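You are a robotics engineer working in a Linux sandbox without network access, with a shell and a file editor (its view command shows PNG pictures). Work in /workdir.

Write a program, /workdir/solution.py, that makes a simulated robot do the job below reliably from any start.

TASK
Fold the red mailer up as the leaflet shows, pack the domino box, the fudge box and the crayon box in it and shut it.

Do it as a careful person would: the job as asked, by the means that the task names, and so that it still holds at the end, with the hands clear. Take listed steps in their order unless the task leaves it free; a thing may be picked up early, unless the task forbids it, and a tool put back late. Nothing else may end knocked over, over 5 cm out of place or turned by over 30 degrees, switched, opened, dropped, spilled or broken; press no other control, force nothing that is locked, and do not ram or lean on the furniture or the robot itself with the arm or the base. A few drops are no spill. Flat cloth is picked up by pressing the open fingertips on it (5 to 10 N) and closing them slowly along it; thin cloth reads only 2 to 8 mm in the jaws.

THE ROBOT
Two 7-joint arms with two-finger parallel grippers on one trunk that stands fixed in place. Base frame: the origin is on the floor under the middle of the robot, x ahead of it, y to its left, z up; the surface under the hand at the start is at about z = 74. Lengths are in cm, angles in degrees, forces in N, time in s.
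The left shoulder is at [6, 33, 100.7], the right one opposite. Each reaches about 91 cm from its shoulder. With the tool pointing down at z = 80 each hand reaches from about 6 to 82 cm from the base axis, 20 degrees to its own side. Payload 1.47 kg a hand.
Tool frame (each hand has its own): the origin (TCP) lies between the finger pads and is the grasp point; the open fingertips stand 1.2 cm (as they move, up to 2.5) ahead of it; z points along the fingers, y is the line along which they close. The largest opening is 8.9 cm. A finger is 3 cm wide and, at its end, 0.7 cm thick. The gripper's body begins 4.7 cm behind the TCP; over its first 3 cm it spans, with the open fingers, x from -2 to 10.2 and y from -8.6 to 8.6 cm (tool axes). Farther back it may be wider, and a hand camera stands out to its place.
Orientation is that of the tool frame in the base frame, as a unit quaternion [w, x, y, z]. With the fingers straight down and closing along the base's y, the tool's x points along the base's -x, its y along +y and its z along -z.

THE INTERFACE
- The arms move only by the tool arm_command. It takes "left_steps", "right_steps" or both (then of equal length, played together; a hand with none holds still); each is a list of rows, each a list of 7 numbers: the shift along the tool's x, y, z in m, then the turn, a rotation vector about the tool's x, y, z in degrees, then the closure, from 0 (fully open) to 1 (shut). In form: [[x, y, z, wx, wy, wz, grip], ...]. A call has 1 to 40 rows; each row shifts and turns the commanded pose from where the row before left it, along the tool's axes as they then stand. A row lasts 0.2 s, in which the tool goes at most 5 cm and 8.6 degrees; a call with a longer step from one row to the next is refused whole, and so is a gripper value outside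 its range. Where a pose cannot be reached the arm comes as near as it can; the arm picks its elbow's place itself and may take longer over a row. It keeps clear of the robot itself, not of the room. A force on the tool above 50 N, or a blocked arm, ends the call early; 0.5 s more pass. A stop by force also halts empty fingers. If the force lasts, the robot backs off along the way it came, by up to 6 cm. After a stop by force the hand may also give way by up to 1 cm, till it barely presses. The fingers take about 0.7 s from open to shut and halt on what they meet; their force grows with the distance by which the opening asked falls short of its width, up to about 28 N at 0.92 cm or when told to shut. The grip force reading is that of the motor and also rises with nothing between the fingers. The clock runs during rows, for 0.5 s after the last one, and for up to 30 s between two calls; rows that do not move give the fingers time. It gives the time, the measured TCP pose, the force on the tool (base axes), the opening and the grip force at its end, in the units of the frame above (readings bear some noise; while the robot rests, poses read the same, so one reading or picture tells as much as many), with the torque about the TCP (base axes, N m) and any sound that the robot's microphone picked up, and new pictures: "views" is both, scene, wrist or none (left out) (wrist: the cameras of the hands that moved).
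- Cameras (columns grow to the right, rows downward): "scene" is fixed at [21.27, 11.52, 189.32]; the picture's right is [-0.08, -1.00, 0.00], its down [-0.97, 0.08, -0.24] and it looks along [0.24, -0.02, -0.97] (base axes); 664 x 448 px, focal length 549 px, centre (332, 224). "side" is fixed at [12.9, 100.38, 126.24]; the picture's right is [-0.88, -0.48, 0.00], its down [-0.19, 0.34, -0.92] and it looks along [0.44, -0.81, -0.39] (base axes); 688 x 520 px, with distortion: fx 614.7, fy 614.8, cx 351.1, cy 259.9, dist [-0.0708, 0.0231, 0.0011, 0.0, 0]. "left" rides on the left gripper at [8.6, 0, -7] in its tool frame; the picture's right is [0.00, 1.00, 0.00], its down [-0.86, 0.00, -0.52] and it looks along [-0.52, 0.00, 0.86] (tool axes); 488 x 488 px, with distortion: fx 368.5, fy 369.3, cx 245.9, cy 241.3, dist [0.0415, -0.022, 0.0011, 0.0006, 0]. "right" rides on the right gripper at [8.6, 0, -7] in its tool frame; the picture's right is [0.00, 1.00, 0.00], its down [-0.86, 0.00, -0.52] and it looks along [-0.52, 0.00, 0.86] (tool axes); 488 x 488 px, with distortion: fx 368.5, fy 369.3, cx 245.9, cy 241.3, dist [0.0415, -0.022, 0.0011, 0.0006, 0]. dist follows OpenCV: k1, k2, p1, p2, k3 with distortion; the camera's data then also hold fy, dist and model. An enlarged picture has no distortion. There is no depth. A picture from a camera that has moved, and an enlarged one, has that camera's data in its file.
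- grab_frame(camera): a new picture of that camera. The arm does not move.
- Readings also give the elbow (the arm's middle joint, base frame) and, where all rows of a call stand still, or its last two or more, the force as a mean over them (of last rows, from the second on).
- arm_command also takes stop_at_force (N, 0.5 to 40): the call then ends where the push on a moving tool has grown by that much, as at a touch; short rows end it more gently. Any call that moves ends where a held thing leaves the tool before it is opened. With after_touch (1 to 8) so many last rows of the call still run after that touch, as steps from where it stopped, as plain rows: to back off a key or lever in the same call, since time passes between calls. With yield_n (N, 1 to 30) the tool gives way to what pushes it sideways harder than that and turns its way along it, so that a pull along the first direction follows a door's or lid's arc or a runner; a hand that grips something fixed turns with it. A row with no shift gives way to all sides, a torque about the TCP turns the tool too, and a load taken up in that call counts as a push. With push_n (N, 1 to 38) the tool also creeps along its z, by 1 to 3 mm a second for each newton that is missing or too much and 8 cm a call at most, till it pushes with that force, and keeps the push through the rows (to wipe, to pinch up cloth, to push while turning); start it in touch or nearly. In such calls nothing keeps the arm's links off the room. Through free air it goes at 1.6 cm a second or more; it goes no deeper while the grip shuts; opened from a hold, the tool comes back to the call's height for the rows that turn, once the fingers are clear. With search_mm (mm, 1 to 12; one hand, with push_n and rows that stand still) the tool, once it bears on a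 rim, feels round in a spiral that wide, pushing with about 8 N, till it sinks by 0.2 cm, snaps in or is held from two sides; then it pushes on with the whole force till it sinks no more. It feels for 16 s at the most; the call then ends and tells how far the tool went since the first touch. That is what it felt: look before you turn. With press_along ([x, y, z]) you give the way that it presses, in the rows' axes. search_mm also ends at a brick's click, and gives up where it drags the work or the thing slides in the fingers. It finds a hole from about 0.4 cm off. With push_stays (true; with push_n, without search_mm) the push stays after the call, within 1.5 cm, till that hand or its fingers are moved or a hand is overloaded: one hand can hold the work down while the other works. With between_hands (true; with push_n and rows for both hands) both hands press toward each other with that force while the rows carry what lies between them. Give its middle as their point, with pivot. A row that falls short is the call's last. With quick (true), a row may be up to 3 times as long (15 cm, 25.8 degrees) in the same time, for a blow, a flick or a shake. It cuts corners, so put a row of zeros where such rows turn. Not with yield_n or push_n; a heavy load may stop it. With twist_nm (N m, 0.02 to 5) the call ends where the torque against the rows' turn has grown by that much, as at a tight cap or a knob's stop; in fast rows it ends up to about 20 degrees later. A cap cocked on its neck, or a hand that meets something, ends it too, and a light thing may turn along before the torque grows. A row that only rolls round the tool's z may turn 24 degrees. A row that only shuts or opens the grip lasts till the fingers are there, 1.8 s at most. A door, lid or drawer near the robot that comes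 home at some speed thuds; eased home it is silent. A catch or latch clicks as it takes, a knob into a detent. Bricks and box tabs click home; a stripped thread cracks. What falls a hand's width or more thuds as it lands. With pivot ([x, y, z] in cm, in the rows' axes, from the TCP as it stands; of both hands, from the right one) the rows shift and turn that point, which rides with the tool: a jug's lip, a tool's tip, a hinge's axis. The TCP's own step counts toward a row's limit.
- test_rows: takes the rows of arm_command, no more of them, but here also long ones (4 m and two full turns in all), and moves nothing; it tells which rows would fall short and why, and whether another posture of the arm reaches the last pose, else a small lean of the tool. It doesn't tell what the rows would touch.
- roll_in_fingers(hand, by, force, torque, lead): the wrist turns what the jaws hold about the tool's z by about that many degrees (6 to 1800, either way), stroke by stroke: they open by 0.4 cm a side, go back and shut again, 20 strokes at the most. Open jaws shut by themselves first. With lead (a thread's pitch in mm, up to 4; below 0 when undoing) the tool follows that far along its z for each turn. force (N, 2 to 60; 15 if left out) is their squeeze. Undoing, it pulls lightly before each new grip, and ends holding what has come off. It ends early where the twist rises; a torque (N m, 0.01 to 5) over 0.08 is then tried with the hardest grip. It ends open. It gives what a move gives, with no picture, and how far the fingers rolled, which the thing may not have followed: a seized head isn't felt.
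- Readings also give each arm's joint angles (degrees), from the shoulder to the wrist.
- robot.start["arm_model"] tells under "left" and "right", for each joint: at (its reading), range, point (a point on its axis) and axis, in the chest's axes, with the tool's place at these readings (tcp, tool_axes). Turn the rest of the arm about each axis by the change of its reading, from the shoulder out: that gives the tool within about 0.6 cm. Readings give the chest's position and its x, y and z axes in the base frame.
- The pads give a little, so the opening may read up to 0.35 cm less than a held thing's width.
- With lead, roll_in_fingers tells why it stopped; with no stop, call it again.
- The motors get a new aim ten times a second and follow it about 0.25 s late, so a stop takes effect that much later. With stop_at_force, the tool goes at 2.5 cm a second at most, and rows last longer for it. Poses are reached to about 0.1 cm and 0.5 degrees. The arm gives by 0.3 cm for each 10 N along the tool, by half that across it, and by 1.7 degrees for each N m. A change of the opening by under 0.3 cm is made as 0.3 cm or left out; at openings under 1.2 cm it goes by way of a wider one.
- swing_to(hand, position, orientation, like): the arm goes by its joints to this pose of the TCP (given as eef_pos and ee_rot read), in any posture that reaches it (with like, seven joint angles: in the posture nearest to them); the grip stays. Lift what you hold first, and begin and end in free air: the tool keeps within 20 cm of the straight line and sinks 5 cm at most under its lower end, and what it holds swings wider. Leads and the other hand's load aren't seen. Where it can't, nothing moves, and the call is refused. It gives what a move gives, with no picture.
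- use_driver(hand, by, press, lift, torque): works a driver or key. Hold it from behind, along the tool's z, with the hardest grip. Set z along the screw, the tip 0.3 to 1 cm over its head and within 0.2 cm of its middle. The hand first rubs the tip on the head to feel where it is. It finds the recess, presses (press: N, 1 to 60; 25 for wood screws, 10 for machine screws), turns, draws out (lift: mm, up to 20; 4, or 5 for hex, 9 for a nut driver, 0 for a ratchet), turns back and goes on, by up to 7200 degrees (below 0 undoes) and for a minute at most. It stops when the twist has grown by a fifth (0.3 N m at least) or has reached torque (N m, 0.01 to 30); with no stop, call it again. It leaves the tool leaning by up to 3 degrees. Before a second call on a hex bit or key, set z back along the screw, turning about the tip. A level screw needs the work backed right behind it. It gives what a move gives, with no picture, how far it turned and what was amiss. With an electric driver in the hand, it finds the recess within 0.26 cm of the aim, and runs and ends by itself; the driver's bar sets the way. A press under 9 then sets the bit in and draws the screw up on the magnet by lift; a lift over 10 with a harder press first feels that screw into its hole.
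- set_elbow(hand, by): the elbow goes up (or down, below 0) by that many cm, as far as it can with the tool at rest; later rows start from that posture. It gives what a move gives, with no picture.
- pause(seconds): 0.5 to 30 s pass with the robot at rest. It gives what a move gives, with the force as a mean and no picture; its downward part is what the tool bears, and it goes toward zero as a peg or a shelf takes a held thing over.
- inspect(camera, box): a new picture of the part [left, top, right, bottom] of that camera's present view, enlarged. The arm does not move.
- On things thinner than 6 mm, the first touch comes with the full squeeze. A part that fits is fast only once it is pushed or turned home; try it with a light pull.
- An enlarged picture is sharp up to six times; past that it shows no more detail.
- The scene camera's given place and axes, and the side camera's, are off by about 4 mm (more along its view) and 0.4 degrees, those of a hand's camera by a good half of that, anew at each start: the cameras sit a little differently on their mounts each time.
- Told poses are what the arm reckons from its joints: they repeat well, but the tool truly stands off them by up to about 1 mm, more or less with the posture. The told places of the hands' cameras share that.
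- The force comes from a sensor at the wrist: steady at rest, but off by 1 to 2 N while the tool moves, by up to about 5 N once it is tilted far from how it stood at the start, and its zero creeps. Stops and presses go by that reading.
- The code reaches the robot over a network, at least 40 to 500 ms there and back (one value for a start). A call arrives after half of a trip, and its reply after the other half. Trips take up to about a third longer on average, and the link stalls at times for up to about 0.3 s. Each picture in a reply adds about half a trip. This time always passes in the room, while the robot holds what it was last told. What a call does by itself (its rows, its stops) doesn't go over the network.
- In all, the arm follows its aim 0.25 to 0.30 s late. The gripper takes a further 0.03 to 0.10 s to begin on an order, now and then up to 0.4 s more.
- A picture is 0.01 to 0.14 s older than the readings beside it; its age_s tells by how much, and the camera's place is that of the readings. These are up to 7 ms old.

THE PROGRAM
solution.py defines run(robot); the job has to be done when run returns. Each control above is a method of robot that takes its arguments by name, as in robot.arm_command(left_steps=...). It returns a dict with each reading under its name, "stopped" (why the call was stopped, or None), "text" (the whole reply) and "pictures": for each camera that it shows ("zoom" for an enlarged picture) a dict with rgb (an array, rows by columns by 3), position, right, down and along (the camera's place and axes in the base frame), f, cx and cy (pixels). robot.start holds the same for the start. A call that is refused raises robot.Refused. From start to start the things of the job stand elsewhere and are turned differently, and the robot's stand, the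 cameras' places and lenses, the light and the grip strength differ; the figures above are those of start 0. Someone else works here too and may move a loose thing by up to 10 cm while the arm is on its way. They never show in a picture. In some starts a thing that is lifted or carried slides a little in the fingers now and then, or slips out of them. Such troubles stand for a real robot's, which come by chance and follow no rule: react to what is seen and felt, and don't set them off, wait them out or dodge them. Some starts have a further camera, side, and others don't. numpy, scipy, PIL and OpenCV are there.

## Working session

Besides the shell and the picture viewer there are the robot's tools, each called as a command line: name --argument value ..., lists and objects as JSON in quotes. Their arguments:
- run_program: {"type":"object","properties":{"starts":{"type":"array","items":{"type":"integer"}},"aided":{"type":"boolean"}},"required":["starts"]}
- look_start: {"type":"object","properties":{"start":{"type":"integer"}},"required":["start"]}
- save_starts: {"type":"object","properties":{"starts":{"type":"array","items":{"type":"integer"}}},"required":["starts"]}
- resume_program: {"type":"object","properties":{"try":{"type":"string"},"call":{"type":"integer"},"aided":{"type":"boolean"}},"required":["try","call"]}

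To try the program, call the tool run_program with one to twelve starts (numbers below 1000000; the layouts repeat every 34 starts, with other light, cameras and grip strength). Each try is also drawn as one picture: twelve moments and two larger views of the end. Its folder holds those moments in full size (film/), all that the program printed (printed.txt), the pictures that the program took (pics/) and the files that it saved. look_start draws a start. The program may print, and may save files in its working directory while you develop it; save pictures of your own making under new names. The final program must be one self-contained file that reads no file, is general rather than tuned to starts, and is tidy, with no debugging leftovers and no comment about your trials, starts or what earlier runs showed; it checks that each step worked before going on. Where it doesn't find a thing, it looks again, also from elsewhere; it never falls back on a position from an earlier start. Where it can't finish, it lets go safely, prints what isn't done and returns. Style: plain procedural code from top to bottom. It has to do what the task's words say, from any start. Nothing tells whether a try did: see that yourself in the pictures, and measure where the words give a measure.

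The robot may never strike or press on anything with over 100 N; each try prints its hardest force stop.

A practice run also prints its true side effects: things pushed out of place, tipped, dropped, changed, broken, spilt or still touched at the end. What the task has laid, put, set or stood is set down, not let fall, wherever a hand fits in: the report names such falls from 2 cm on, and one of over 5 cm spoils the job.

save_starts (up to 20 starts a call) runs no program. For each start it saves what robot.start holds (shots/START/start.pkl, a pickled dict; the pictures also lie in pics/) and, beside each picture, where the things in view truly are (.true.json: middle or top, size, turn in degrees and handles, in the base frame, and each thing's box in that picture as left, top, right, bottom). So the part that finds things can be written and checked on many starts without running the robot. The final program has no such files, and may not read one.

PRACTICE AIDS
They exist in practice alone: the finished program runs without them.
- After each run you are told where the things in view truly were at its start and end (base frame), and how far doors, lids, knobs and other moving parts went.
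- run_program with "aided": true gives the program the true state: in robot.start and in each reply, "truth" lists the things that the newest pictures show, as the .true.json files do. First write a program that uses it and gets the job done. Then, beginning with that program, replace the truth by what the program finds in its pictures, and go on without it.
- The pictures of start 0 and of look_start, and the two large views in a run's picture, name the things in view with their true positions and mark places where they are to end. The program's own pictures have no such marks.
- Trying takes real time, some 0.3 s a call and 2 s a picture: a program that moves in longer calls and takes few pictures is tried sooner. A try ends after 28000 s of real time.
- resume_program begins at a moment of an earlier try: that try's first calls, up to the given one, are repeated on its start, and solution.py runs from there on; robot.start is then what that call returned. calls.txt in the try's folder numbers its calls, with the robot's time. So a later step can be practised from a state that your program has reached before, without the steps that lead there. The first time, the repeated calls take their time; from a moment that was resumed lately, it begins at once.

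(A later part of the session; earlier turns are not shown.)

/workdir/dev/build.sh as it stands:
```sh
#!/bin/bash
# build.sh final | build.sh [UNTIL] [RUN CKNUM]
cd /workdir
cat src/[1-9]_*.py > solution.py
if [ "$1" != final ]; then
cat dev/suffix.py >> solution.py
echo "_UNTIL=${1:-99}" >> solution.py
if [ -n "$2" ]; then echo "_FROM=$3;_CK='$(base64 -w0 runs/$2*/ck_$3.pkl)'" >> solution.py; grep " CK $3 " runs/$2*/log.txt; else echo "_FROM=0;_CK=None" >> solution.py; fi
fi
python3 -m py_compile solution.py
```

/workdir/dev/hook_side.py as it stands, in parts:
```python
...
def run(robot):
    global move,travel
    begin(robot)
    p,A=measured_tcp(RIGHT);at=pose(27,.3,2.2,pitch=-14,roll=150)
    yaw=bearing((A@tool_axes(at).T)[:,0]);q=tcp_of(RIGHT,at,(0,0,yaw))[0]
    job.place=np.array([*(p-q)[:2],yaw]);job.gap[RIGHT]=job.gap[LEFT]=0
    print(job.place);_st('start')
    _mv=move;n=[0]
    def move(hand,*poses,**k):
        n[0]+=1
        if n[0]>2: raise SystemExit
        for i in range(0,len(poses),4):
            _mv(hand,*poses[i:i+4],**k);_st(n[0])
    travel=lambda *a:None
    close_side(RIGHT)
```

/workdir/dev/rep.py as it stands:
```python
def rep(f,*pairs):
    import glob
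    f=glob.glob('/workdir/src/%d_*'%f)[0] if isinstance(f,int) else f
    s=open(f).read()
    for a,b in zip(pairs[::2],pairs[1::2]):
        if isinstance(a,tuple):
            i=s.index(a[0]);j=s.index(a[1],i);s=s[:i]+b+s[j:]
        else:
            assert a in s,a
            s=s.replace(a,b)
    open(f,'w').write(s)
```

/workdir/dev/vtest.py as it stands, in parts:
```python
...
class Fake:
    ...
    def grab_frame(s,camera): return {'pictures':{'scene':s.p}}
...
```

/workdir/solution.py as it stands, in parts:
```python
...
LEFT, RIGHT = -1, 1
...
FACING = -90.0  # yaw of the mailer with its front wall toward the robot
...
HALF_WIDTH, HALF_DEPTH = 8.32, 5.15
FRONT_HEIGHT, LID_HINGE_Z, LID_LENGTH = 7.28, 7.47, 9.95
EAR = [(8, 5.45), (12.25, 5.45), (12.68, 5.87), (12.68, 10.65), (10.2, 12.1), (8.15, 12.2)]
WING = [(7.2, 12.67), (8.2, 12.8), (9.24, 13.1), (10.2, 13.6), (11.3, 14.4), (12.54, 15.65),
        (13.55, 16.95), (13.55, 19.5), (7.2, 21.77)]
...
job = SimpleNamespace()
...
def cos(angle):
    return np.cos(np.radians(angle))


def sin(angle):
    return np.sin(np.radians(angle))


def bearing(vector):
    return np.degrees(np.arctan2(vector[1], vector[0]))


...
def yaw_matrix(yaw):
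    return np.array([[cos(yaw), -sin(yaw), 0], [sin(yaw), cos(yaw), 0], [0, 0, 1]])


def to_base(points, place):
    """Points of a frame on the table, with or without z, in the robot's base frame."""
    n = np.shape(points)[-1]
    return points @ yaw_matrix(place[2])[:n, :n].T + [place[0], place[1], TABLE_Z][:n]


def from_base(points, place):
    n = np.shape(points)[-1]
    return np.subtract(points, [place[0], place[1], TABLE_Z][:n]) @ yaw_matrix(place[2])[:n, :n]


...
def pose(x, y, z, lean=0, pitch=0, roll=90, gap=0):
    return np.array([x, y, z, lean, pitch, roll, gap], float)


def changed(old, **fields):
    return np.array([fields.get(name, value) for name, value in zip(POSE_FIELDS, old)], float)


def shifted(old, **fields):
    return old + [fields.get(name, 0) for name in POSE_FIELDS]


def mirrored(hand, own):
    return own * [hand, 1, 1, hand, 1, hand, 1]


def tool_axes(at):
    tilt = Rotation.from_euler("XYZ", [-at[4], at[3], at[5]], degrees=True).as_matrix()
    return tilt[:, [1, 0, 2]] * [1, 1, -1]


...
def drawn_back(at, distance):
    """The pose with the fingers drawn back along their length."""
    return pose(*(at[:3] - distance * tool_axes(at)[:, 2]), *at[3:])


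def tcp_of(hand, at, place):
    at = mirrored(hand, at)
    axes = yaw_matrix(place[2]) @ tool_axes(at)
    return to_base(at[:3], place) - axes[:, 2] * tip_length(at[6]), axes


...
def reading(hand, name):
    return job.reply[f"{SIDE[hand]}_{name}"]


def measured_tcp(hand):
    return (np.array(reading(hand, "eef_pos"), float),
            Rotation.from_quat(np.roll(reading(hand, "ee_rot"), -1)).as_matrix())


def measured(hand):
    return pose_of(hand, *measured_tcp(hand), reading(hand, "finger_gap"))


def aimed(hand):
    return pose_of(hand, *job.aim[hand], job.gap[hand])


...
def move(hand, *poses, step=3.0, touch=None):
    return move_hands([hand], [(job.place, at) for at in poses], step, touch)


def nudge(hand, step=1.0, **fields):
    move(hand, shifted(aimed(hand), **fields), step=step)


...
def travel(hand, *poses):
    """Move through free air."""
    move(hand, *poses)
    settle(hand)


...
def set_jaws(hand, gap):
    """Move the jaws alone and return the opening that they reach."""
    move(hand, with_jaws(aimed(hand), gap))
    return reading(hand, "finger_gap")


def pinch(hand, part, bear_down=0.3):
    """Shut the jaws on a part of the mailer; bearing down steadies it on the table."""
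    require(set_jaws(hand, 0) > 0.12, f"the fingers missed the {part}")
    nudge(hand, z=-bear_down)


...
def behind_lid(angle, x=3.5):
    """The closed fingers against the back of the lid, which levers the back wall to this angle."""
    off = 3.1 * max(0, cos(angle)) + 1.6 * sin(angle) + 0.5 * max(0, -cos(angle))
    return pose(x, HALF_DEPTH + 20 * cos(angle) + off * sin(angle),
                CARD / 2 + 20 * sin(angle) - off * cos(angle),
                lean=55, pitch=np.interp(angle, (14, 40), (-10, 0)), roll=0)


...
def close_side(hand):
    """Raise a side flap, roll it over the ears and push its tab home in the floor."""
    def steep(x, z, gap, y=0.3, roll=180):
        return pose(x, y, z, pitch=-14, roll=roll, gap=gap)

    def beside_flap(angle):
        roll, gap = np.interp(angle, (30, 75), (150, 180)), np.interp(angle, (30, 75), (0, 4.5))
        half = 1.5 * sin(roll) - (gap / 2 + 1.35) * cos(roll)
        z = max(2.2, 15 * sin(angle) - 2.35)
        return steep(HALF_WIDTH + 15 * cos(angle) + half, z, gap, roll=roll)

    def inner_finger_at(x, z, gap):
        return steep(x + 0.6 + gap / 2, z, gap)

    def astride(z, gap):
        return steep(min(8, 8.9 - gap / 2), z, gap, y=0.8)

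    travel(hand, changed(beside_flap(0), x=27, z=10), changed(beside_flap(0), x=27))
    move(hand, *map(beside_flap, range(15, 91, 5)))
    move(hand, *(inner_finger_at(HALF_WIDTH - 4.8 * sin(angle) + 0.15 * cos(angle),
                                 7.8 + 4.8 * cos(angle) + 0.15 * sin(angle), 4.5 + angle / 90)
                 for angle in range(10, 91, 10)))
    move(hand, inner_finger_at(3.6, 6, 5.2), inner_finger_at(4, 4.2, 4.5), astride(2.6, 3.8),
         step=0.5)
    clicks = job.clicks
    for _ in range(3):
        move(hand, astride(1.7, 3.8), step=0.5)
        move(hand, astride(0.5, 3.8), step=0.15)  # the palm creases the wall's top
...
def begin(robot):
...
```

```bash
cd /workdir && cat > dev/hook_palm.py <<'E'

np.set_printoptions(precision=2,suppress=True,linewidth=200)
_AB={'front wall':'F','back wall':'B','lid':'L','right front ear':'rfe','left front ear':'lfe','right back ear':'rbe','left back ear':'lbe','right outer wall':'rO','right wall top':'rT','right inner wall':'rI'}
def _st(tag,cams=('scene','left')):
    T={}
    for c in cams:
        r=job.robot.grab_frame(camera=c);T.update({t['name']:t for t in r['truth']})
    m=T.get('red mailer')
    print(tag,'R',measured(RIGHT)[[0,1,2,6]],np.round(np.array(reading(RIGHT,'wrist_force'))@yaw_matrix(job.place[2])),'L',measured(LEFT)[[0,1,2,6]],np.round(np.array(reading(LEFT,'wrist_force'))@yaw_matrix(job.place[2])),m and (from_base(np.array(m['centre'][:2]),job.place),round(m['yaw']-job.place[2]),m['tilt']),*['%s%.0f'%(a,T['red mailer '+n]['now']) for n,a in _AB.items() if 'red mailer '+n in T])
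def _place(hand,at):
    p,A=measured_tcp(hand)
    yaw=bearing((A@tool_axes(mirrored(hand,at)).T)[:,0]);q=tcp_of(hand,at,(0,0,yaw))[0]
    job.place=np.array([*(p-q)[:2],yaw])
def run(robot):
    begin(robot)
    astride=pose(8, 0.6, 3.2, pitch=-32, roll=180, gap=3)
    _place(LEFT,drawn_back(astride,7));job.gap[RIGHT]=0;job.gap[LEFT]=3;job.roll[RIGHT]=90+FACING
    print(job.place);_st('start')
    move(LEFT, astride, step=1);_st('astride')
    print(move(LEFT, shifted(astride, z=-1.9), step=0.15, touch=5));_st('touch')
    nudge(LEFT, z=-0.3);_st('nudge',('scene','left','right'))
    set_jaws(RIGHT,3);_st('open',('scene','left','right'))
    travel(RIGHT, drawn_back(aimed(RIGHT), 9));_st('back')
    travel(RIGHT, pose(20, 0, 18, lean=45));_st('away',('scene','left','right'))
    travel(RIGHT, behind_lid(40, x=18), behind_lid(40))
    move(RIGHT, *map(behind_lid, range(44, 89, 2)));_st('pushed')
    pinch(LEFT, "left ears", bear_down=0.1);_st('pinched')
    move(RIGHT, behind_lid(80), behind_lid(80, x=18))
    travel(RIGHT, pose(22, 0, 16, lean=45));_st('end',('scene','left','right'))
E
dev/build.sh final; cat dev/hook_palm.py >> solution.py
```

```text
(no output)
```

resume_program --try "081_start1068" --call 193 --aided true

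```text
start 1068: the program crashed; ended at 439 s after 28 calls; force stops 0; side effects: mailer left front ear is still touched; mailer flap is still touched; picture: runs/086_start1068/film.png
truly, at the start (base frame, cm): red mailer middle [56.9, 15.1, 74.1], turned -86.0 degrees; domino box middle [53.3, -19.6, 74.8], turned -50.0 degrees; red mailer inside top [57.3, 15.1, 74.3], turned -86.0 degrees; fudge box middle [69.5, 33.0, 74.8], turned 17.0 degrees; crayon box middle [77.7, -13.9, 74.8], turned 155.0 degrees; red mailer right inner wall middle [58.3, -4.8, 74.1], turned to 0.0 degrees (shut 90.0, open 0.0); red mailer right wall top middle [58.0, -0.9, 74.1], turned to 0.0 degrees (shut 90.0, open 0.0); red mailer right front ear middle [49.0, 4.2, 74.1], turned to -0.0 degrees (shut 90.0, open 0.0); red mailer right outer wall middle [57.7, 3.1, 74.1], turned to -0.0 degrees (shut 90.0, open 0.0); red mailer left front ear middle [47.6, 24.7, 74.1], turned to -0.0 degrees (shut 90.0, open 0.0); red mailer front wall middle [48.2, 14.5, 74.1], turned to 0.0 degrees (shut 90.0, open 0.0); red mailer right back ear middle [66.2, 5.4, 74.1], turned to 0.0 degrees (shut 90.0, open 0.0); red mailer left outer wall middle [56.1, 27.0, 74.1], turned to -0.0 degrees (shut 90.0, open 0.0); red mailer left wall top middle [55.8, 31.0, 74.1], turned to 0.0 degrees (shut 90.0, open 0.0); red mailer left inner wall middle [55.5, 34.9, 74.1], turned to 0.0 degrees (shut 90.0, open 0.0); red mailer right lid wing middle [74.9, 6.4, 74.1], turned to 0.0 degrees (shut 90.0, open 0.0)
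truly, at the end (base frame, cm): red mailer middle [48.0, -0.4, 74.8], turned -90.0 degrees; domino box middle [53.0, -38.5, 74.8], turned 90.0 degrees; red mailer inside top [48.4, -0.4, 74.9], turned -90.0 degrees; fudge box middle [49.7, 43.5, 74.8], turned 0.0 degrees; crayon box middle [63.4, -40.0, 74.8], turned -90.0 degrees; red mailer tuck flap middle [53.6, 1.2, 95.3], turned to 1.3 degrees (shut 90.0, open 0.0); red mailer left wall top middle [47.9, 15.6, 74.2], turned to 0.2 degrees (shut 90.0, open 0.0); red mailer left outer wall middle [47.9, 11.6, 74.1], turned to 4.5 degrees (shut 90.0, open 0.0); red mailer left front ear middle [45.0, 8.6, 77.6], turned to 70.3 degrees (shut 90.0, open 0.0); red mailer left back ear middle [51.0, 8.1, 77.8], turned to 83.9 degrees (shut 90.0, open 0.0); red mailer left inner wall middle [47.9, 19.5, 74.2], turned to -0.1 degrees (shut 90.0, open 0.0); red mailer lid middle [53.6, 0.6, 87.0], turned to 2.3 degrees (shut 90.0, open 0.0); red mailer left lid wing middle [53.5, 10.5, 86.2], turned to 0.1 degrees (shut 90.0, open 0.0); red mailer right lid wing middle [53.7, -9.3, 87.7], turned to 0.2 degrees (shut 90.0, open 0.0); red mailer front wall middle [42.9, -0.1, 78.4], turned to 90.5 degrees (shut 90.0, open 0.0); red mailer back wall middle [53.4, -0.1, 78.4], turned to 87.0 degrees (shut 90.0, open 0.0)
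truly, parts that move: red mailer right inner wall turns from 90 (shut) to 0 (open) degrees: 0 at the start, 0 to 0 on the way, -0 at the end; red mailer right wall top turns from 90 (shut) to 0 (open) degrees: 0 at the start, 0 to 0.5 on the way, 0.5 at the end; red mailer right front ear turns from 90 (shut) to 0 (open) degrees: -0 at the start, -0.6 to 172 on the way, 89.2 at the end; red mailer right outer wall turns from 90 (shut) to 0 (open) degrees: -0 at the start, -0 to 24.7 on the way, 16.6 at the end; red mailer left front ear turns from 90 (shut) to 0 (open) degrees: -0 at the start, -0.6 to 172 on the way, 70.3 at the end; red mailer front wall turns from 90 (shut) to 0 (open) degrees: 0 at the start, 0 to 90.5 on the way, 90.5 at the end; red mailer right back ear turns from 90 (shut) to 0 (open) degrees: 0 at the start, -1 to 167.6 on the way, 85.1 at the end; red mailer left outer wall turns from 90 (shut) to 0 (open) degrees: -0 at the start, -0.1 to 4.5 on the way, 4.5 at the end
[ 48.17   5.76 -89.32]
start R [ 8.36 -5.46  4.96  0.28] [ 0. -1.  6.] L [ 8.   -3.61 15.23  3.  ] [-1.  0.  0.] (array([ 6.16, -0.14]), 0, 0) F88 B57 rfe89 lfe90 rbe85 lbe84 rO17 rT0 rI-0
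astride R [ 8.36 -5.44  4.96  0.28] [ 0. -1.  6.] L [8.03 0.77 3.18 3.  ] [-0. -0.  0.] (array([ 6.16, -0.14]), 0, 0) F88 B57 rfe89 lfe90 rbe85 lbe84 rO17 rT0
True
touch R [ 8.34 -5.48  4.96  0.28] [-0.  0. -0.] L [7.94 0.74 1.95 3.  ] [-1.  1.  1.] (array([ 6.16, -0.14]), 0, 0) F88 B57 rfe89 lfe90 rbe85 lbe84 rO17 rT0
nudge R [ 8.34 -5.45  4.96  0.28] [-0.  0. -0.] L [7.98 0.77 1.84 3.04] [-0.  1.  4.] (array([ 6.16, -0.14]), 0, 0) F88 B57 rfe89 lfe90 rbe85 lbe84 rO17 rT0
open R [ 8.35 -5.46  4.97  3.  ] [-0.  0. -0.] L [7.98 0.75 1.82 3.04] [-0.  1.  4.] (array([ 6.16, -0.14]), 0, 0) F88 B57 rfe89 lfe89 rbe85 lbe84 rO17 rT0
back R [14.76 -5.73 11.28  3.  ] [-0.  0. -0.] L [7.95 0.76 1.82 3.  ] [-1.  1.  4.] (array([ 6.16, -0.14]), 0, 0) F88 rfe89 lfe90 rbe85 lbe84 rO17 rT0 rI-0
away R [20.07 -0.01 17.95  0.  ] [-0.  0. -0.] L [7.94 0.76 1.82 3.  ] [-1.  1.  4.] (array([ 6.16, -0.14]), 0, 0) F88 B57 lfe90 lbe84 rT0 rI-0
pushed R [ 3.52  7.58 20.    0.  ] [-0.  1. -0.] L [7.93 0.76 1.81 3.  ] [-0.  1.  4.] (array([ 6.16, -0.14]), 0, 0) F88 B88 L2 lfe90 lbe84
Traceback (most recent call last):
  File "solution.py", line 1429, in run
    pinch(LEFT, "left ears", bear_down=0.1);_st('pinched')
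    ~~~~~^^^^^^^^^^^^^^^^^^^^^^^^^^^^^^^^^^
  File "solution.py", line 366, in pinch
    require(set_jaws(hand, 0) > 0.12, f"the fingers missed the {part}")
    ~~~~~~~^^^^^^^^^^^^^^^^^^^^^^^^^^^^^^^^^^^^^^^^^^^^^^^^^^^^^^^^^^^^
  File "solution.py", line 163, in require
    raise RuntimeError(trouble)
RuntimeError: the fingers missed the left ears
```

resume_program --try "081_start1068" --call 194 --aided true

```text
start 1068: the program ran to its end; ended at 445 s after 36 calls; force stops 0; side effects: mailer front is still touched; mailer left front ear is still touched; mailer left back ear is still touched; picture: runs/087_start1068/film.png
truly, at the start (base frame, cm): red mailer middle [56.9, 15.1, 74.1], turned -86.0 degrees; domino box middle [53.3, -19.6, 74.8], turned -50.0 degrees; red mailer inside top [57.3, 15.1, 74.3], turned -86.0 degrees; fudge box middle [69.5, 33.0, 74.8], turned 17.0 degrees; crayon box middle [77.7, -13.9, 74.8], turned 155.0 degrees; red mailer right inner wall middle [58.3, -4.8, 74.1], turned to 0.0 degrees (shut 90.0, open 0.0); red mailer right wall top middle [58.0, -0.9, 74.1], turned to 0.0 degrees (shut 90.0, open 0.0); red mailer right front ear middle [49.0, 4.2, 74.1], turned to -0.0 degrees (shut 90.0, open 0.0); red mailer right outer wall middle [57.7, 3.1, 74.1], turned to -0.0 degrees (shut 90.0, open 0.0); red mailer left front ear middle [47.6, 24.7, 74.1], turned to -0.0 degrees (shut 90.0, open 0.0); red mailer front wall middle [48.2, 14.5, 74.1], turned to 0.0 degrees (shut 90.0, open 0.0); red mailer right back ear middle [66.2, 5.4, 74.1], turned to 0.0 degrees (shut 90.0, open 0.0); red mailer left outer wall middle [56.1, 27.0, 74.1], turned to -0.0 degrees (shut 90.0, open 0.0);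 red mailer left wall top middle [55.8, 31.0, 74.1], turned to 0.0 degrees (shut 90.0, open 0.0); red mailer left inner wall middle [55.5, 34.9, 74.1], turned to 0.0 degrees (shut 90.0, open 0.0); red mailer right lid wing middle [74.9, 6.4, 74.1], turned to 0.0 degrees (shut 90.0, open 0.0)
truly, at the end (base frame, cm): red mailer middle [48.3, -0.3, 74.2], turned -88.0 degrees; red mailer inside top [48.7, -0.3, 74.3], turned -88.0 degrees; fudge box middle [49.7, 43.5, 74.8], turned 0.0 degrees; crayon box middle [63.4, -40.0, 74.8], turned -90.0 degrees; red mailer left front ear middle [45.0, 7.6, 77.8], turned to 88.0 degrees (shut 90.0, open 0.0); red mailer left back ear middle [51.1, 7.8, 77.8], turned to 88.4 degrees (shut 90.0, open 0.0); red mailer left outer wall middle [47.9, 11.7, 74.2], turned to 0.5 degrees (shut 90.0, open 0.0); red mailer left wall top middle [47.8, 15.6, 74.2], turned to 0.2 degrees (shut 90.0, open 0.0); red mailer front wall middle [43.0, -0.5, 77.8], turned to 87.2 degrees (shut 90.0, open 0.0); red mailer left lid wing middle [53.8, 9.7, 86.3], turned to 0.1 degrees (shut 90.0, open 0.0); red mailer back wall middle [53.7, -0.2, 77.8], turned to 86.3 degrees (shut 90.0, open 0.0); red mailer left inner wall middle [47.7, 19.5, 74.2], turned to -0.1 degrees (shut 90.0, open 0.0); red mailer lid middle [54.1, -0.1, 86.4], turned to 1.3 degrees (shut 90.0, open 0.0); red mailer right inner wall middle [48.9, -19.7, 77.5], turned to -0.0 degrees (shut 90.0, open 0.0); red mailer right lid wing middle [54.4, -10.0, 86.3], turned to 0.2 degrees (shut 90.0, open 0.0); red mailer right front ear middle [45.5, -8.5, 77.8], turned to 89.2 degrees (shut 90.0, open 0.0)
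truly, parts that move: red mailer right inner wall turns from 90 (shut) to 0 (open) degrees: 0 at the start, 0 to 0 on the way, -0 at the end; red mailer right wall top turns from 90 (shut) to 0 (open) degrees: 0 at the start, 0 to 0.5 on the way, 0.5 at the end; red mailer right front ear turns from 90 (shut) to 0 (open) degrees: -0 at the start, -0 to 89.2 on the way, 89.2 at the end; red mailer right outer wall turns from 90 (shut) to 0 (open) degrees: -0 at the start, -0 to 16.6 on the way, 16.6 at the end; red mailer left front ear turns from 90 (shut) to 0 (open) degrees: -0 at the start, -0 to 89.5 on the way, 88 at the end; red mailer front wall turns from 90 (shut) to 0 (open) degrees: 0 at the start, 0 to 87.8 on the way, 87.2 at the end; red mailer right back ear turns from 90 (shut) to 0 (open) degrees: 0 at the start, 0 to 85.1 on the way, 85.1 at the end; red mailer left outer wall turns from 90 (shut) to 0 (open) degrees: -0 at the start, -0 to 0.5 on the way, 0.5 at the end
[ 48.25  -0.32 -89.2 ]
start R [ 2.26 -5.47  4.96  0.28] [ 1. -1.  7.] L [ 8.   -3.11  9.22  3.  ] [-1. -0.  0.] (array([ 0.08, -0.15]), 0, 0) F88 B57 rfe89 lfe90 rbe85 lbe84 rO17 rT0
astride R [ 2.26 -5.47  4.96  0.28] [ 0. -1.  6.] L [8.06 0.57 3.22 3.  ] [-0. -0.  0.] (array([ 0.08, -0.15]), 0, 0) F88 B57 rfe89 lfe90 rbe85 lbe84 rO17
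True
touch R [ 2.26 -5.49  4.96  0.28] [0. 0. 0.] L [8.11 0.62 2.93 3.  ] [-1. -1.  2.] (array([ 0.08, -0.15]), 0, 0) F88 B57 rfe89 lfe90 rbe85 lbe84 rO17
nudge R [ 2.26 -5.47  4.95  0.28] [ 0.  0. -0.] L [8.09 0.66 2.93 3.  ] [-2. -1.  8.] (array([ 0.08, -0.15]), 0, 0) F88 B57 rfe89 lfe90 rbe85 lbe84 rO17
open R [ 2.27 -5.48  4.97  3.  ] [-0.  0. -0.] L [8.08 0.65 2.91 3.  ] [-2. -1.  7.] (array([ 0.08, -0.15]), 0, 0) F88 B57 rfe89 lfe90 rbe85 lbe84 rO17
back R [ 8.67 -5.7  11.25  3.  ] [-0.  1. -0.] L [8.07 0.64 2.91 3.  ] [-2. -1.  7.] (array([ 0.08, -0.15]), 0, 0) F88 B57 rfe89 lfe90 lbe84 rO17 rT0
away R [20.06  0.   18.01  0.  ] [-0.  0. -0.] L [8.07 0.64 2.91 3.  ] [-2. -1.  7.] (array([ 0.08, -0.15]), 0, 0) F88 B57 L0 rfe89 lfe90 rbe85 lbe84 rI-0
pushed R [ 3.52  7.6  20.    0.  ] [-0.  1. -0.] L [8.03 0.66 2.89 3.  ] [-2. -0.  7.] (array([ 0.08, -0.15]), 0, 0) F87 B86 L2 lfe90 lbe84
pinched R [ 3.52  7.6  20.    0.  ] [-1.  1. -0.] L [7.99 0.64 2.86 0.36] [-1. -0. 10.] (array([ 0.08, -0.05]), 0, 0) F87 B86 L2 lfe87 lbe88
end R [22.    0.03 15.96  0.  ] [-0.  1. -0.] L [7.95 0.64 2.85 0.36] [-1. -0. 10.] (array([-0.02,  0.05]), 1, 0) F87 B86 L1 rfe89 lfe88 lbe88 rI-0
```

```bash
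cd /workdir && python3 - <<'E'
s=open('dev/hook_palm.py').read()
open('dev/hook_look.py','w').write(s[:s.index('def run')]+'''def run(robot):
    begin(robot);job.place=np.array([48.25,-0.32,-89.2]);print(robot.start['text'][-400:]);_st('now',('scene','left','right'))
''')
E
dev/build.sh final; cat dev/hook_look.py >> solution.py
```

```text
(no output)
```

resume_program --try "081_start1068" --call 200 --aided true

```text
start 1068: the program ran to its end; ended at 425 s after 3 calls; force stops 0; side effects: mailer front is still touched; picture: runs/088_start1068/film.png
truly, at the start (base frame, cm): red mailer middle [56.9, 15.1, 74.1], turned -86.0 degrees; domino box middle [53.3, -19.6, 74.8], turned -50.0 degrees; red mailer inside top [57.3, 15.1, 74.3], turned -86.0 degrees; fudge box middle [69.5, 33.0, 74.8], turned 17.0 degrees; crayon box middle [77.7, -13.9, 74.8], turned 155.0 degrees; red mailer right inner wall middle [58.3, -4.8, 74.1], turned to 0.0 degrees (shut 90.0, open 0.0); red mailer right wall top middle [58.0, -0.9, 74.1], turned to 0.0 degrees (shut 90.0, open 0.0); red mailer right front ear middle [49.0, 4.2, 74.1], turned to -0.0 degrees (shut 90.0, open 0.0); red mailer right outer wall middle [57.7, 3.1, 74.1], turned to -0.0 degrees (shut 90.0, open 0.0); red mailer left front ear middle [47.6, 24.7, 74.1], turned to -0.0 degrees (shut 90.0, open 0.0); red mailer front wall middle [48.2, 14.5, 74.1], turned to 0.0 degrees (shut 90.0, open 0.0); red mailer right back ear middle [66.2, 5.4, 74.1], turned to 0.0 degrees (shut 90.0, open 0.0); red mailer left outer wall middle [56.1, 27.0, 74.1], turned to -0.0 degrees (shut 90.0, open 0.0); red mailer left wall top middle [55.8, 31.0, 74.1], turned to 0.0 degrees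 (shut 90.0, open 0.0); red mailer left inner wall middle [55.5, 34.9, 74.1], turned to 0.0 degrees (shut 90.0, open 0.0); red mailer right lid wing middle [74.9, 6.4, 74.1], turned to 0.0 degrees (shut 90.0, open 0.0)
truly, at the end (base frame, cm): red mailer middle [48.1, -0.4, 74.1], turned -89.0 degrees; domino box middle [53.0, -38.5, 74.8], turned 90.0 degrees; red mailer inside top [48.5, -0.4, 74.3], turned -89.0 degrees; fudge box middle [49.7, 43.5, 74.8], turned 0.0 degrees; crayon box middle [63.4, -40.0, 74.8], turned -90.0 degrees; red mailer left front ear middle [45.0, 7.6, 77.7], turned to 89.5 degrees (shut 90.0, open 0.0); red mailer left back ear middle [53.2, 7.9, 78.3], turned to 84.0 degrees (shut 90.0, open 0.0); red mailer left outer wall middle [48.0, 11.6, 74.2], turned to 0.5 degrees (shut 90.0, open 0.0); red mailer left wall top middle [47.9, 15.6, 74.2], turned to 0.2 degrees (shut 90.0, open 0.0); red mailer front wall middle [42.8, -0.5, 77.8], turned to 87.9 degrees (shut 90.0, open 0.0); red mailer right front ear middle [45.2, -8.5, 77.7], turned to 89.2 degrees (shut 90.0, open 0.0); red mailer back wall middle [55.3, -0.3, 77.2], turned to 57.0 degrees (shut 90.0, open 0.0); red mailer left inner wall middle [47.8, 19.5, 74.2], turned to -0.1 degrees (shut 90.0, open 0.0); red mailer right outer wall middle [48.3, -12.2, 75.2], turned to 16.6 degrees (shut 90.0, open 0.0); red mailer right wall top middle [48.3, -16.1, 76.3], turned to 0.5 degrees (shut 90.0, open 0.0); red mailer left lid wing middle [59.8, 9.6, 84.4], turned to 0.1 degrees (shut 90.0, open 0.0)
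truly, parts that move: red mailer right inner wall turns from 90 (shut) to 0 (open) degrees: 0 at the start, 0 to 0 on the way, -0 at the end; red mailer right wall top turns from 90 (shut) to 0 (open) degrees: 0 at the start, 0 to 0.5 on the way, 0.5 at the end; red mailer right front ear turns from 90 (shut) to 0 (open) degrees: -0 at the start, -0 to 89.2 on the way, 89.2 at the end; red mailer right outer wall turns from 90 (shut) to 0 (open) degrees: -0 at the start, -0 to 16.6 on the way, 16.6 at the end; red mailer left front ear turns from 90 (shut) to 0 (open) degrees: -0 at the start, -0 to 89.5 on the way, 89.5 at the end; red mailer front wall turns from 90 (shut) to 0 (open) degrees: 0 at the start, 0 to 87.9 on the way, 87.9 at the end; red mailer right back ear turns from 90 (shut) to 0 (open) degrees: 0 at the start, 0 to 85.1 on the way, 85.1 at the end; red mailer left outer wall turns from 90 (shut) to 0 (open) degrees: -0 at the start, -0 to 0.5 on the way, 0.5 at the end
t_eef_pos: [42.6, -10.77, 86.88]
right_ee_rot: [-0.261, 0.644, 0.661, 0.283]
right_wrist_force: [0.3, 0.4, -0.3]
right_moment: [0.02, 0.03, 0.03]
right_finger_gap: 3.0
right_grasp_force: 0.0
right_joint angles: [-10.3, -1.7, 25.2, 144.4, 69.3, 47.6, -130.9]
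right_elbow: [10.19, -31.48, 130.1]
chest position: [0.0, 0.01, 100.69]
chest axes: [[1.0, 0.0, 0.0001], [0.0, 1.0, 0.0], [-0.0001, 0.0, 1.0]]
now R [ 8.62 -5.72 11.15  3.  ] [-0.  0. -0.] L [8.   0.67 2.88 3.  ] [-1. -1.  7.] (array([ 0.08, -0.15]), 0, 0) F88 B57 rfe89 lfe90 lbe84 rO17 rT0
```

resume_program --try "081_start1068" --call 202 --aided true

```text
start 1068: the program ran to its end; ended at 436 s after 3 calls; force stops 0; side effects: mailer left front ear is still touched; mailer flap is still touched; picture: runs/089_start1068/film.png
truly, at the start (base frame, cm): red mailer middle [56.9, 15.1, 74.1], turned -86.0 degrees; domino box middle [53.3, -19.6, 74.8], turned -50.0 degrees; red mailer inside top [57.3, 15.1, 74.3], turned -86.0 degrees; fudge box middle [69.5, 33.0, 74.8], turned 17.0 degrees; crayon box middle [77.7, -13.9, 74.8], turned 155.0 degrees; red mailer right inner wall middle [58.3, -4.8, 74.1], turned to 0.0 degrees (shut 90.0, open 0.0); red mailer right wall top middle [58.0, -0.9, 74.1], turned to 0.0 degrees (shut 90.0, open 0.0); red mailer right front ear middle [49.0, 4.2, 74.1], turned to -0.0 degrees (shut 90.0, open 0.0); red mailer right outer wall middle [57.7, 3.1, 74.1], turned to -0.0 degrees (shut 90.0, open 0.0); red mailer left front ear middle [47.6, 24.7, 74.1], turned to -0.0 degrees (shut 90.0, open 0.0); red mailer front wall middle [48.2, 14.5, 74.1], turned to 0.0 degrees (shut 90.0, open 0.0); red mailer right back ear middle [66.2, 5.4, 74.1], turned to 0.0 degrees (shut 90.0, open 0.0); red mailer left outer wall middle [56.1, 27.0, 74.1], turned to -0.0 degrees (shut 90.0, open 0.0); red mailer left wall top middle [55.8, 31.0, 74.1], turned to 0.0 degrees (shut 90.0, open 0.0); red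 mailer left inner wall middle [55.5, 34.9, 74.1], turned to 0.0 degrees (shut 90.0, open 0.0); red mailer right lid wing middle [74.9, 6.4, 74.1], turned to 0.0 degrees (shut 90.0, open 0.0)
truly, at the end (base frame, cm): red mailer middle [48.1, -0.4, 74.2], turned -89.0 degrees; domino box middle [53.0, -38.5, 74.8], turned 90.0 degrees; red mailer inside top [48.5, -0.4, 74.3], turned -89.0 degrees; fudge box middle [49.7, 43.5, 74.8], turned 0.0 degrees; crayon box middle [63.4, -40.0, 74.8], turned -90.0 degrees; red mailer left front ear middle [44.4, 7.5, 78.0], turned to 89.7 degrees (shut 90.0, open 0.0); red mailer left back ear middle [51.1, 7.8, 77.8], turned to 83.9 degrees (shut 90.0, open 0.0); red mailer tuck flap middle [54.0, -0.3, 94.7], turned to 1.2 degrees (shut 90.0, open 0.0); red mailer left outer wall middle [48.0, 11.6, 74.2], turned to 0.4 degrees (shut 90.0, open 0.0); red mailer left wall top middle [47.9, 15.6, 74.2], turned to 0.2 degrees (shut 90.0, open 0.0); red mailer front wall middle [42.3, -0.5, 77.7], turned to 78.5 degrees (shut 90.0, open 0.0); red mailer left lid wing middle [53.7, 9.5, 86.3], turned to 0.1 degrees (shut 90.0, open 0.0); red mailer back wall middle [53.5, -0.4, 77.8], turned to 86.5 degrees (shut 90.0, open 0.0); red mailer right lid wing middle [54.0, -10.2, 86.3], turned to 0.2 degrees (shut 90.0, open 0.0); red mailer lid middle [53.9, -0.3, 86.4], turned to 1.8 degrees (shut 90.0, open 0.0); red mailer left inner wall middle [47.9, 19.4, 74.2], turned to -0.1 degrees (shut 90.0, open 0.0)
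truly, parts that move: red mailer right inner wall turns from 90 (shut) to 0 (open) degrees: 0 at the start, 0 to 0 on the way, 0 at the end; red mailer right wall top turns from 90 (shut) to 0 (open) degrees: 0 at the start, 0 to 0.5 on the way, 0.5 at the end; red mailer right front ear turns from 90 (shut) to 0 (open) degrees: -0 at the start, -0 to 89.2 on the way, 89.2 at the end; red mailer right outer wall turns from 90 (shut) to 0 (open) degrees: -0 at the start, -0 to 16.6 on the way, 16.6 at the end; red mailer left front ear turns from 90 (shut) to 0 (open) degrees: -0 at the start, -0 to 89.7 on the way, 89.7 at the end; red mailer front wall turns from 90 (shut) to 0 (open) degrees: 0 at the start, 0 to 87.9 on the way, 78.5 at the end; red mailer right back ear turns from 90 (shut) to 0 (open) degrees: 0 at the start, 0 to 0 on the way, 0 at the end; red mailer left outer wall turns from 90 (shut) to 0 (open) degrees: -0 at the start, -0 to 0.5 on the way, 0.4 at the end
005, -0.002]
right_wrist_force: [0.5, 0.3, -0.3]
right_moment: [0.03, 0.03, 0.05]
right_finger_gap: 0.0
right_grasp_force: 22.7
right_joint angles: [-3.0, 15.4, 16.4, 113.7, 62.8, 58.1, -27.1]
right_elbow: [18.69, -32.18, 127.6]
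right joints allow a turn about the tool's z of: [200.0, -150.0]
chest position: [0.0, 0.01, 100.69]
chest axes: [[1.0, 0.0, 0.0001], [0.0, 1.0, 0.0], [-0.0001, 0.0, 1.0]]
now R [ 3.53  7.52 20.07  0.  ] [-0.  1. -0.] L [8.   0.62 2.75 3.  ] [-1. -0.  4.] (array([ 0.08, -0.15]), 0, 0) F78 B86 L2 lfe90 lbe84
```

```bash
cd /workdir; ls runs/087_start1068/pics | tail -8; python3 - <<'E'
import glob,cv2,numpy as np
a=sorted(glob.glob('/workdir/runs/087_start1068/pics/*_right.png'))
b=sorted(glob.glob('/workdir/runs/087_start1068/pics/*_left.png'))
c=sorted(glob.glob('/workdir/runs/089_start1068/pics/*_left.png'))
cv2.imwrite('/workdir/tmp/a.png',np.vstack([np.hstack([cv2.imread(x) for x in a[-2:]]),np.hstack([cv2.imread(x) for x in (b[-3],c[-1])])]))
E
```

```text
264_left.json
264_left.png
267_scene.json
267_scene.png
268_left.json
268_left.png
269_right.json
269_right.png
```

View /workdir/tmp/a.png

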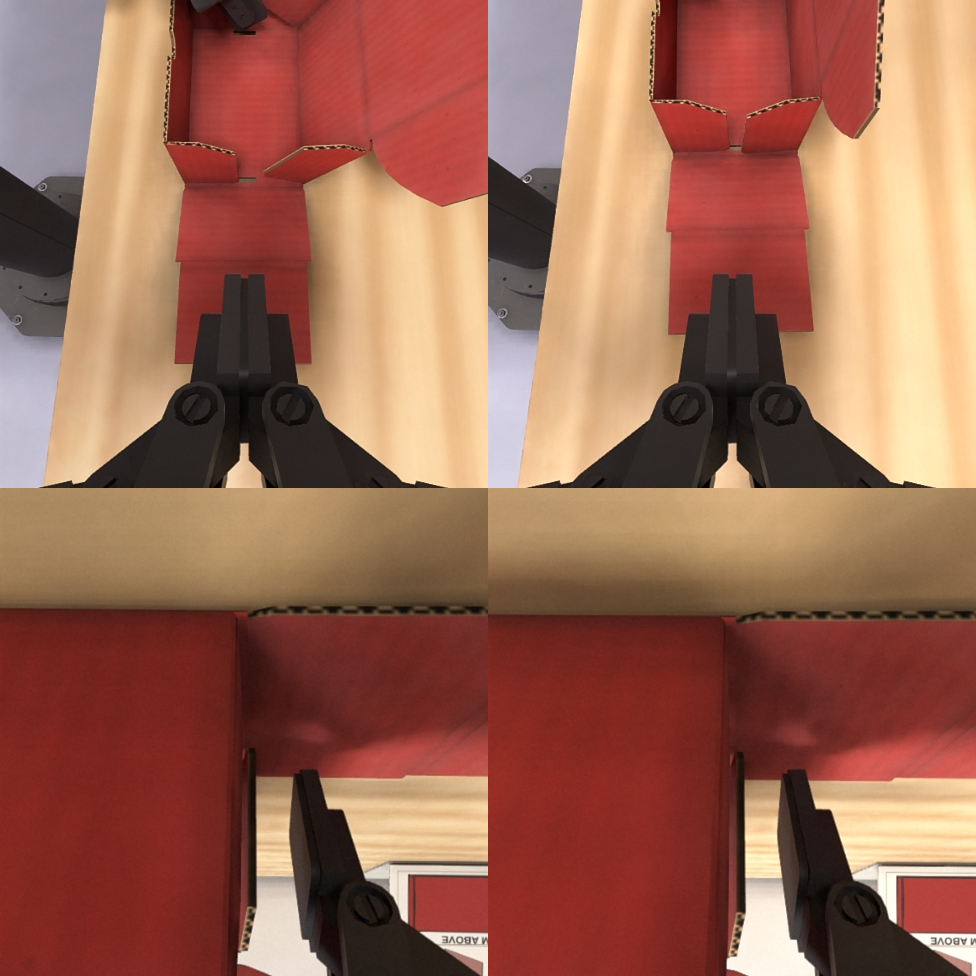

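```bash
cd /workdir && python3 - <<'E'
import sys;sys.path.insert(0,'dev')
from rep import rep
rep(6,'''        z = max(2.2, 15 * sin(angle) - 2.35)
        return steep(HALF_WIDTH + 15 * cos(angle) + half, z, gap, roll=roll)
''','''        z = max(2.2, FLAP_LENGTH * sin(angle) - 2.5)
        return steep(HALF_WIDTH + FLAP_LENGTH * cos(angle) + half, z, gap, roll=roll)
''')
rep(1,'''FRONT_HEIGHT, LID_HINGE_Z, LID_LENGTH = 7.28, 7.47, 9.95
''','''FRONT_HEIGHT, LID_HINGE_Z, LID_LENGTH = 7.28, 7.47, 9.95
FLAP_LENGTH = 15.4  # a side flap with its tab
''')
s=open('dev/hook_side.py').read()
s=s.replace("    print(job.place);","    job.place[:2]=to_base(np.array([_OFF,0]),job.place)\n    print(job.place);")
open('dev/hook_side.py','w').write(s)
E
dev/build.sh final; cat dev/hook_side.py >> solution.py; echo "_OFF=-0.2" >> solution.py
```

```text
(no output)
```

resume_program --try "081_start1062" --call 162 --aided true

```text
start 1062: the program ran to its end; ended at 424 s after 15 calls; force stops 0; side effects: mailer front is still touched; mailer left front ear is still touched; mailer left back ear is still touched; mailer right roll is still touched; mailer right inner is still touched; picture: runs/090_start1062/film.png
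truly, at the start (base frame, cm): red mailer middle [50.3, 11.3, 74.1], turned -127.0 degrees; domino box middle [40.3, -27.3, 74.8], turned -20.0 degrees; red mailer inside top [50.6, 11.0, 74.3], turned -127.0 degrees; fudge box middle [46.4, 42.7, 74.8], turned 2.0 degrees; crayon box middle [63.4, -20.0, 74.8], turned 34.0 degrees; red mailer front wall middle [43.3, 16.6, 74.1], turned to -0.0 degrees (shut 90.0, open 0.0); red mailer right inner wall middle [38.2, -4.5, 74.1], turned to 0.0 degrees (shut 90.0, open 0.0); red mailer left front ear middle [49.6, 24.7, 74.1], turned to -0.0 degrees (shut 90.0, open 0.0); red mailer right wall top middle [40.6, -1.4, 74.1], turned to 0.0 degrees (shut 90.0, open 0.0); red mailer right back ear middle [50.9, -2.1, 74.1], turned to 0.0 degrees (shut 90.0, open 0.0); red mailer right lid wing middle [58.1, -7.1, 74.1], turned to 0.0 degrees (shut 90.0, open 0.0); red mailer right outer wall middle [43.0, 1.7, 74.1], turned to -0.0 degrees (shut 90.0, open 0.0); red mailer right front ear middle [37.2, 8.4, 74.1], turned to -0.0 degrees (shut 90.0, open 0.0); red mailer left outer wall middle [57.5, 20.8, 74.1], turned to -0.0 degrees (shut 90.0, open 0.0); red mailer left wall top middle [60.0, 24.0, 74.1], turned to 0.0 degrees (shut 90.0, open 0.0); red mailer left inner wall middle [62.3, 27.1, 74.1], turned to 0.0 degrees (shut 90.0, open 0.0)
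truly, at the end (base frame, cm): red mailer middle [47.9, 0.7, 74.2], turned -89.0 degrees; domino box middle [38.0, -39.7, 74.8], turned 90.0 degrees; red mailer inside top [48.3, 0.8, 74.3], turned -89.0 degrees; fudge box middle [46.4, 42.7, 74.8], turned 2.0 degrees; crayon box middle [50.1, -40.0, 74.8], turned 0.0 degrees; red mailer left front ear middle [45.0, 8.7, 77.6], turned to 90.1 degrees (shut 90.0, open 0.0); red mailer right inner wall middle [48.0, -5.0, 81.6], turned to 25.8 degrees (shut 90.0, open 0.0); red mailer left back ear middle [50.7, 8.8, 77.7], turned to 90.2 degrees (shut 90.0, open 0.0); red mailer right wall top middle [48.1, -8.8, 81.4], turned to 76.7 degrees (shut 90.0, open 0.0); red mailer left outer wall middle [47.7, 12.7, 74.2], turned to 0.2 degrees (shut 90.0, open 0.0); red mailer right lid wing middle [53.3, -9.0, 86.3], turned to 0.3 degrees (shut 90.0, open 0.0); red mailer right outer wall middle [48.1, -8.4, 77.7], turned to 77.5 degrees (shut 90.0, open 0.0); red mailer right front ear middle [45.4, -7.3, 77.6], turned to 90.7 degrees (shut 90.0, open 0.0); red mailer right back ear middle [51.0, -7.3, 77.7], turned to 88.3 degrees (shut 90.0, open 0.0); red mailer lid middle [53.2, 0.8, 86.4], turned to 0.8 degrees (shut 90.0, open 0.0); red mailer front wall middle [42.9, 0.6, 77.8], turned to 92.3 degrees (shut 90.0, open 0.0)
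truly, parts that move: red mailer front wall turns from 90 (shut) to 0 (open) degrees: -0 at the start, -0 to 92.3 on the way, 92.3 at the end; red mailer right inner wall turns from 90 (shut) to 0 (open) degrees: 0 at the start, 0 to 25.8 on the way, 25.8 at the end; red mailer left front ear turns from 90 (shut) to 0 (open) degrees: -0 at the start, -0 to 91 on the way, 90.1 at the end; red mailer right wall top turns from 90 (shut) to 0 (open) degrees: 0 at the start, 0 to 84.1 on the way, 76.7 at the end; red mailer right back ear turns from 90 (shut) to 0 (open) degrees: 0 at the start, 0 to 88.3 on the way, 88.3 at the end; red mailer right lid wing turns from 90 (shut) to 0 (open) degrees: 0 at the start, 0 to 0.3 on the way, 0.3 at the end; red mailer right outer wall turns from 90 (shut) to 0 (open) degrees: -0 at the start, -0 to 77.5 on the way, 77.5 at the end; red mailer right front ear turns from 90 (shut) to 0 (open) degrees: -0 at the start, -0 to 90.7 on the way, 90.7 at the end
[ 48.1   1.1 -88.7]
start R [27.2  0.3  2.2] [-0.  0. -0.] L [7.6 0.4 2.7 0.3] [-1.  1.  8.] (array([ 0.4, -0.2]), 0, 0) F88 B87 L1 lfe90 lbe90 rT1 rI-0
1 R [23.8  0.4  5.3] [ 1. -4.  1.] L [7.8 0.5 2.7 0.3] [1. 5. 8.] (array([ 0.1, -0.1]), 0, 0) F89 B87 L1 lfe91 lbe91 rT10 rI10
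1 R [20.9  0.2  9.4] [-1. -2.  1.] L [7.7 0.4 2.6 0.3] [0. 2. 3.] (array([ 0.3, -0.2]), 0, 0) F90 B88 L1 lfe91 lbe91 rT25 rI16 rW0
1 R [17.   0.3 12. ] [ 0. -2. -0.] L [7.6 0.4 2.6 0.3] [-4.  2. 13.] (array([ 0.3, -0.3]), 0, 0) F91 B88 L1 lfe91 lbe91 rT42 rI15 rW0
1 R [11.9  0.1 12.9] [ 0. -0.  0.] L [7.6 0.4 2.5 0.3] [2. 2. 6.] (array([ 0.3, -0.2]), 0, 0) F92 B89 lfe90 lbe90 rO59 rT48 rI14 rW0
2 R [ 8.4  0.1 11.5] [-1. -1.  0.] L [7.6 0.4 2.5 0.3] [-4.  2. 10.] (array([ 0.3, -0.2]), 0, 0) F92 B89 L1 lfe90 lbe90 rT60 rI14 rW0
2 R [7.  0.1 8.7] [-1.  0.  0.] L [7.6 0.4 2.5 0.3] [1. 0. 2.] (array([ 0.3, -0.2]), 0, 0) F92 L1 rfe91 lfe90 rbe88 lbe90 rO77 rT84 rI13 rW0
2 R [6.9 0.2 8.2] [-1.  0.  5.] L [7.6 0.4 2.5 0.3] [2. 0. 4.] (array([ 0.3, -0.2]), 0, 0) F92 L1 rfe91 lfe90 rbe88 lbe90 rO78 rT77 rI26 rW0
```

```bash
cd /workdir && grep -n -A8 "def work_area" src/*.py | head -20; python3 - <<'E'
import sys;sys.path.insert(0,'dev')
from rep import rep
rep(6,'''    def steep(x, z, gap, y=0.3, roll=180):
        return pose(x, y, z, pitch=-14, roll=roll, gap=gap)

    def beside_flap(angle):
        roll, gap = np.interp(angle, (30, 75), (150, 180)), np.interp(angle, (30, 75), (0, 4.5))
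        half = 1.5 * sin(roll) - (gap / 2 + 1.35) * cos(roll)
        z = max(2.2, FLAP_LENGTH * sin(angle) - 2.5)
        return steep(HALF_WIDTH + FLAP_LENGTH * cos(angle) + half, z, gap, roll=roll)
''','''    def steep(x, z, gap, y=0.3):
        return pose(x, y, z, pitch=-14, roll=180, gap=gap)

    def under_flap(angle):
        """The hand leans with the flap, for a push end-on would buckle it."""
        share = np.clip((angle - 25) / 40, 0, 1)
        lean, roll, gap = 45 - 45 * share, 90 + 90 * share, 4.5 * share
        half = 1.5 * sin(roll) - (gap / 2 + 1.35) * cos(roll)
        x = HALF_WIDTH + FLAP_LENGTH * cos(angle) + half * cos(lean) - 2.5 * sin(lean)
        z = FLAP_LENGTH * sin(angle) - half * sin(lean) - 2.5 * cos(lean)
        return changed(steep(x, max(z, 1.9), gap), lean=lean, roll=roll)
''','''    travel(hand, changed(beside_flap(0), x=27, z=10), changed(beside_flap(0), x=27))
    move(hand, *map(beside_flap, range(15, 91, 5)))
''','''    travel(hand, changed(under_flap(0), x=26, z=10), changed(under_flap(0), x=26))
    move(hand, *map(under_flap, range(15, 91, 5)))
''')
rep(1,'FLAP_LENGTH = 15.4 ','FLAP_LENGTH = 15.3 ')
s=open('dev/hook_side.py').read()
s=s.replace("    travel=lambda *a:None\n","    travel=lambda h,*a:_mv(h,*a)\n    job.roll[RIGHT]=150+FACING\n")
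open('dev/hook_side.py','w').write(s)
E
dev/build.sh final; cat dev/hook_side.py >> solution.py; echo "_OFF=-0.3" >> solution.py
```

```text
src/4_boxes.py:115:def work_area(place):
src/4_boxes.py-116-    """The part of the table over which the hands pass low while they fold the mailer."""
src/4_boxes.py-117-    return drawn([rectangle(-31, 31, -14, 13), rectangle(-17, 24, 13, 31)], place)
src/4_boxes.py-118-
src/4_boxes.py-119-
```

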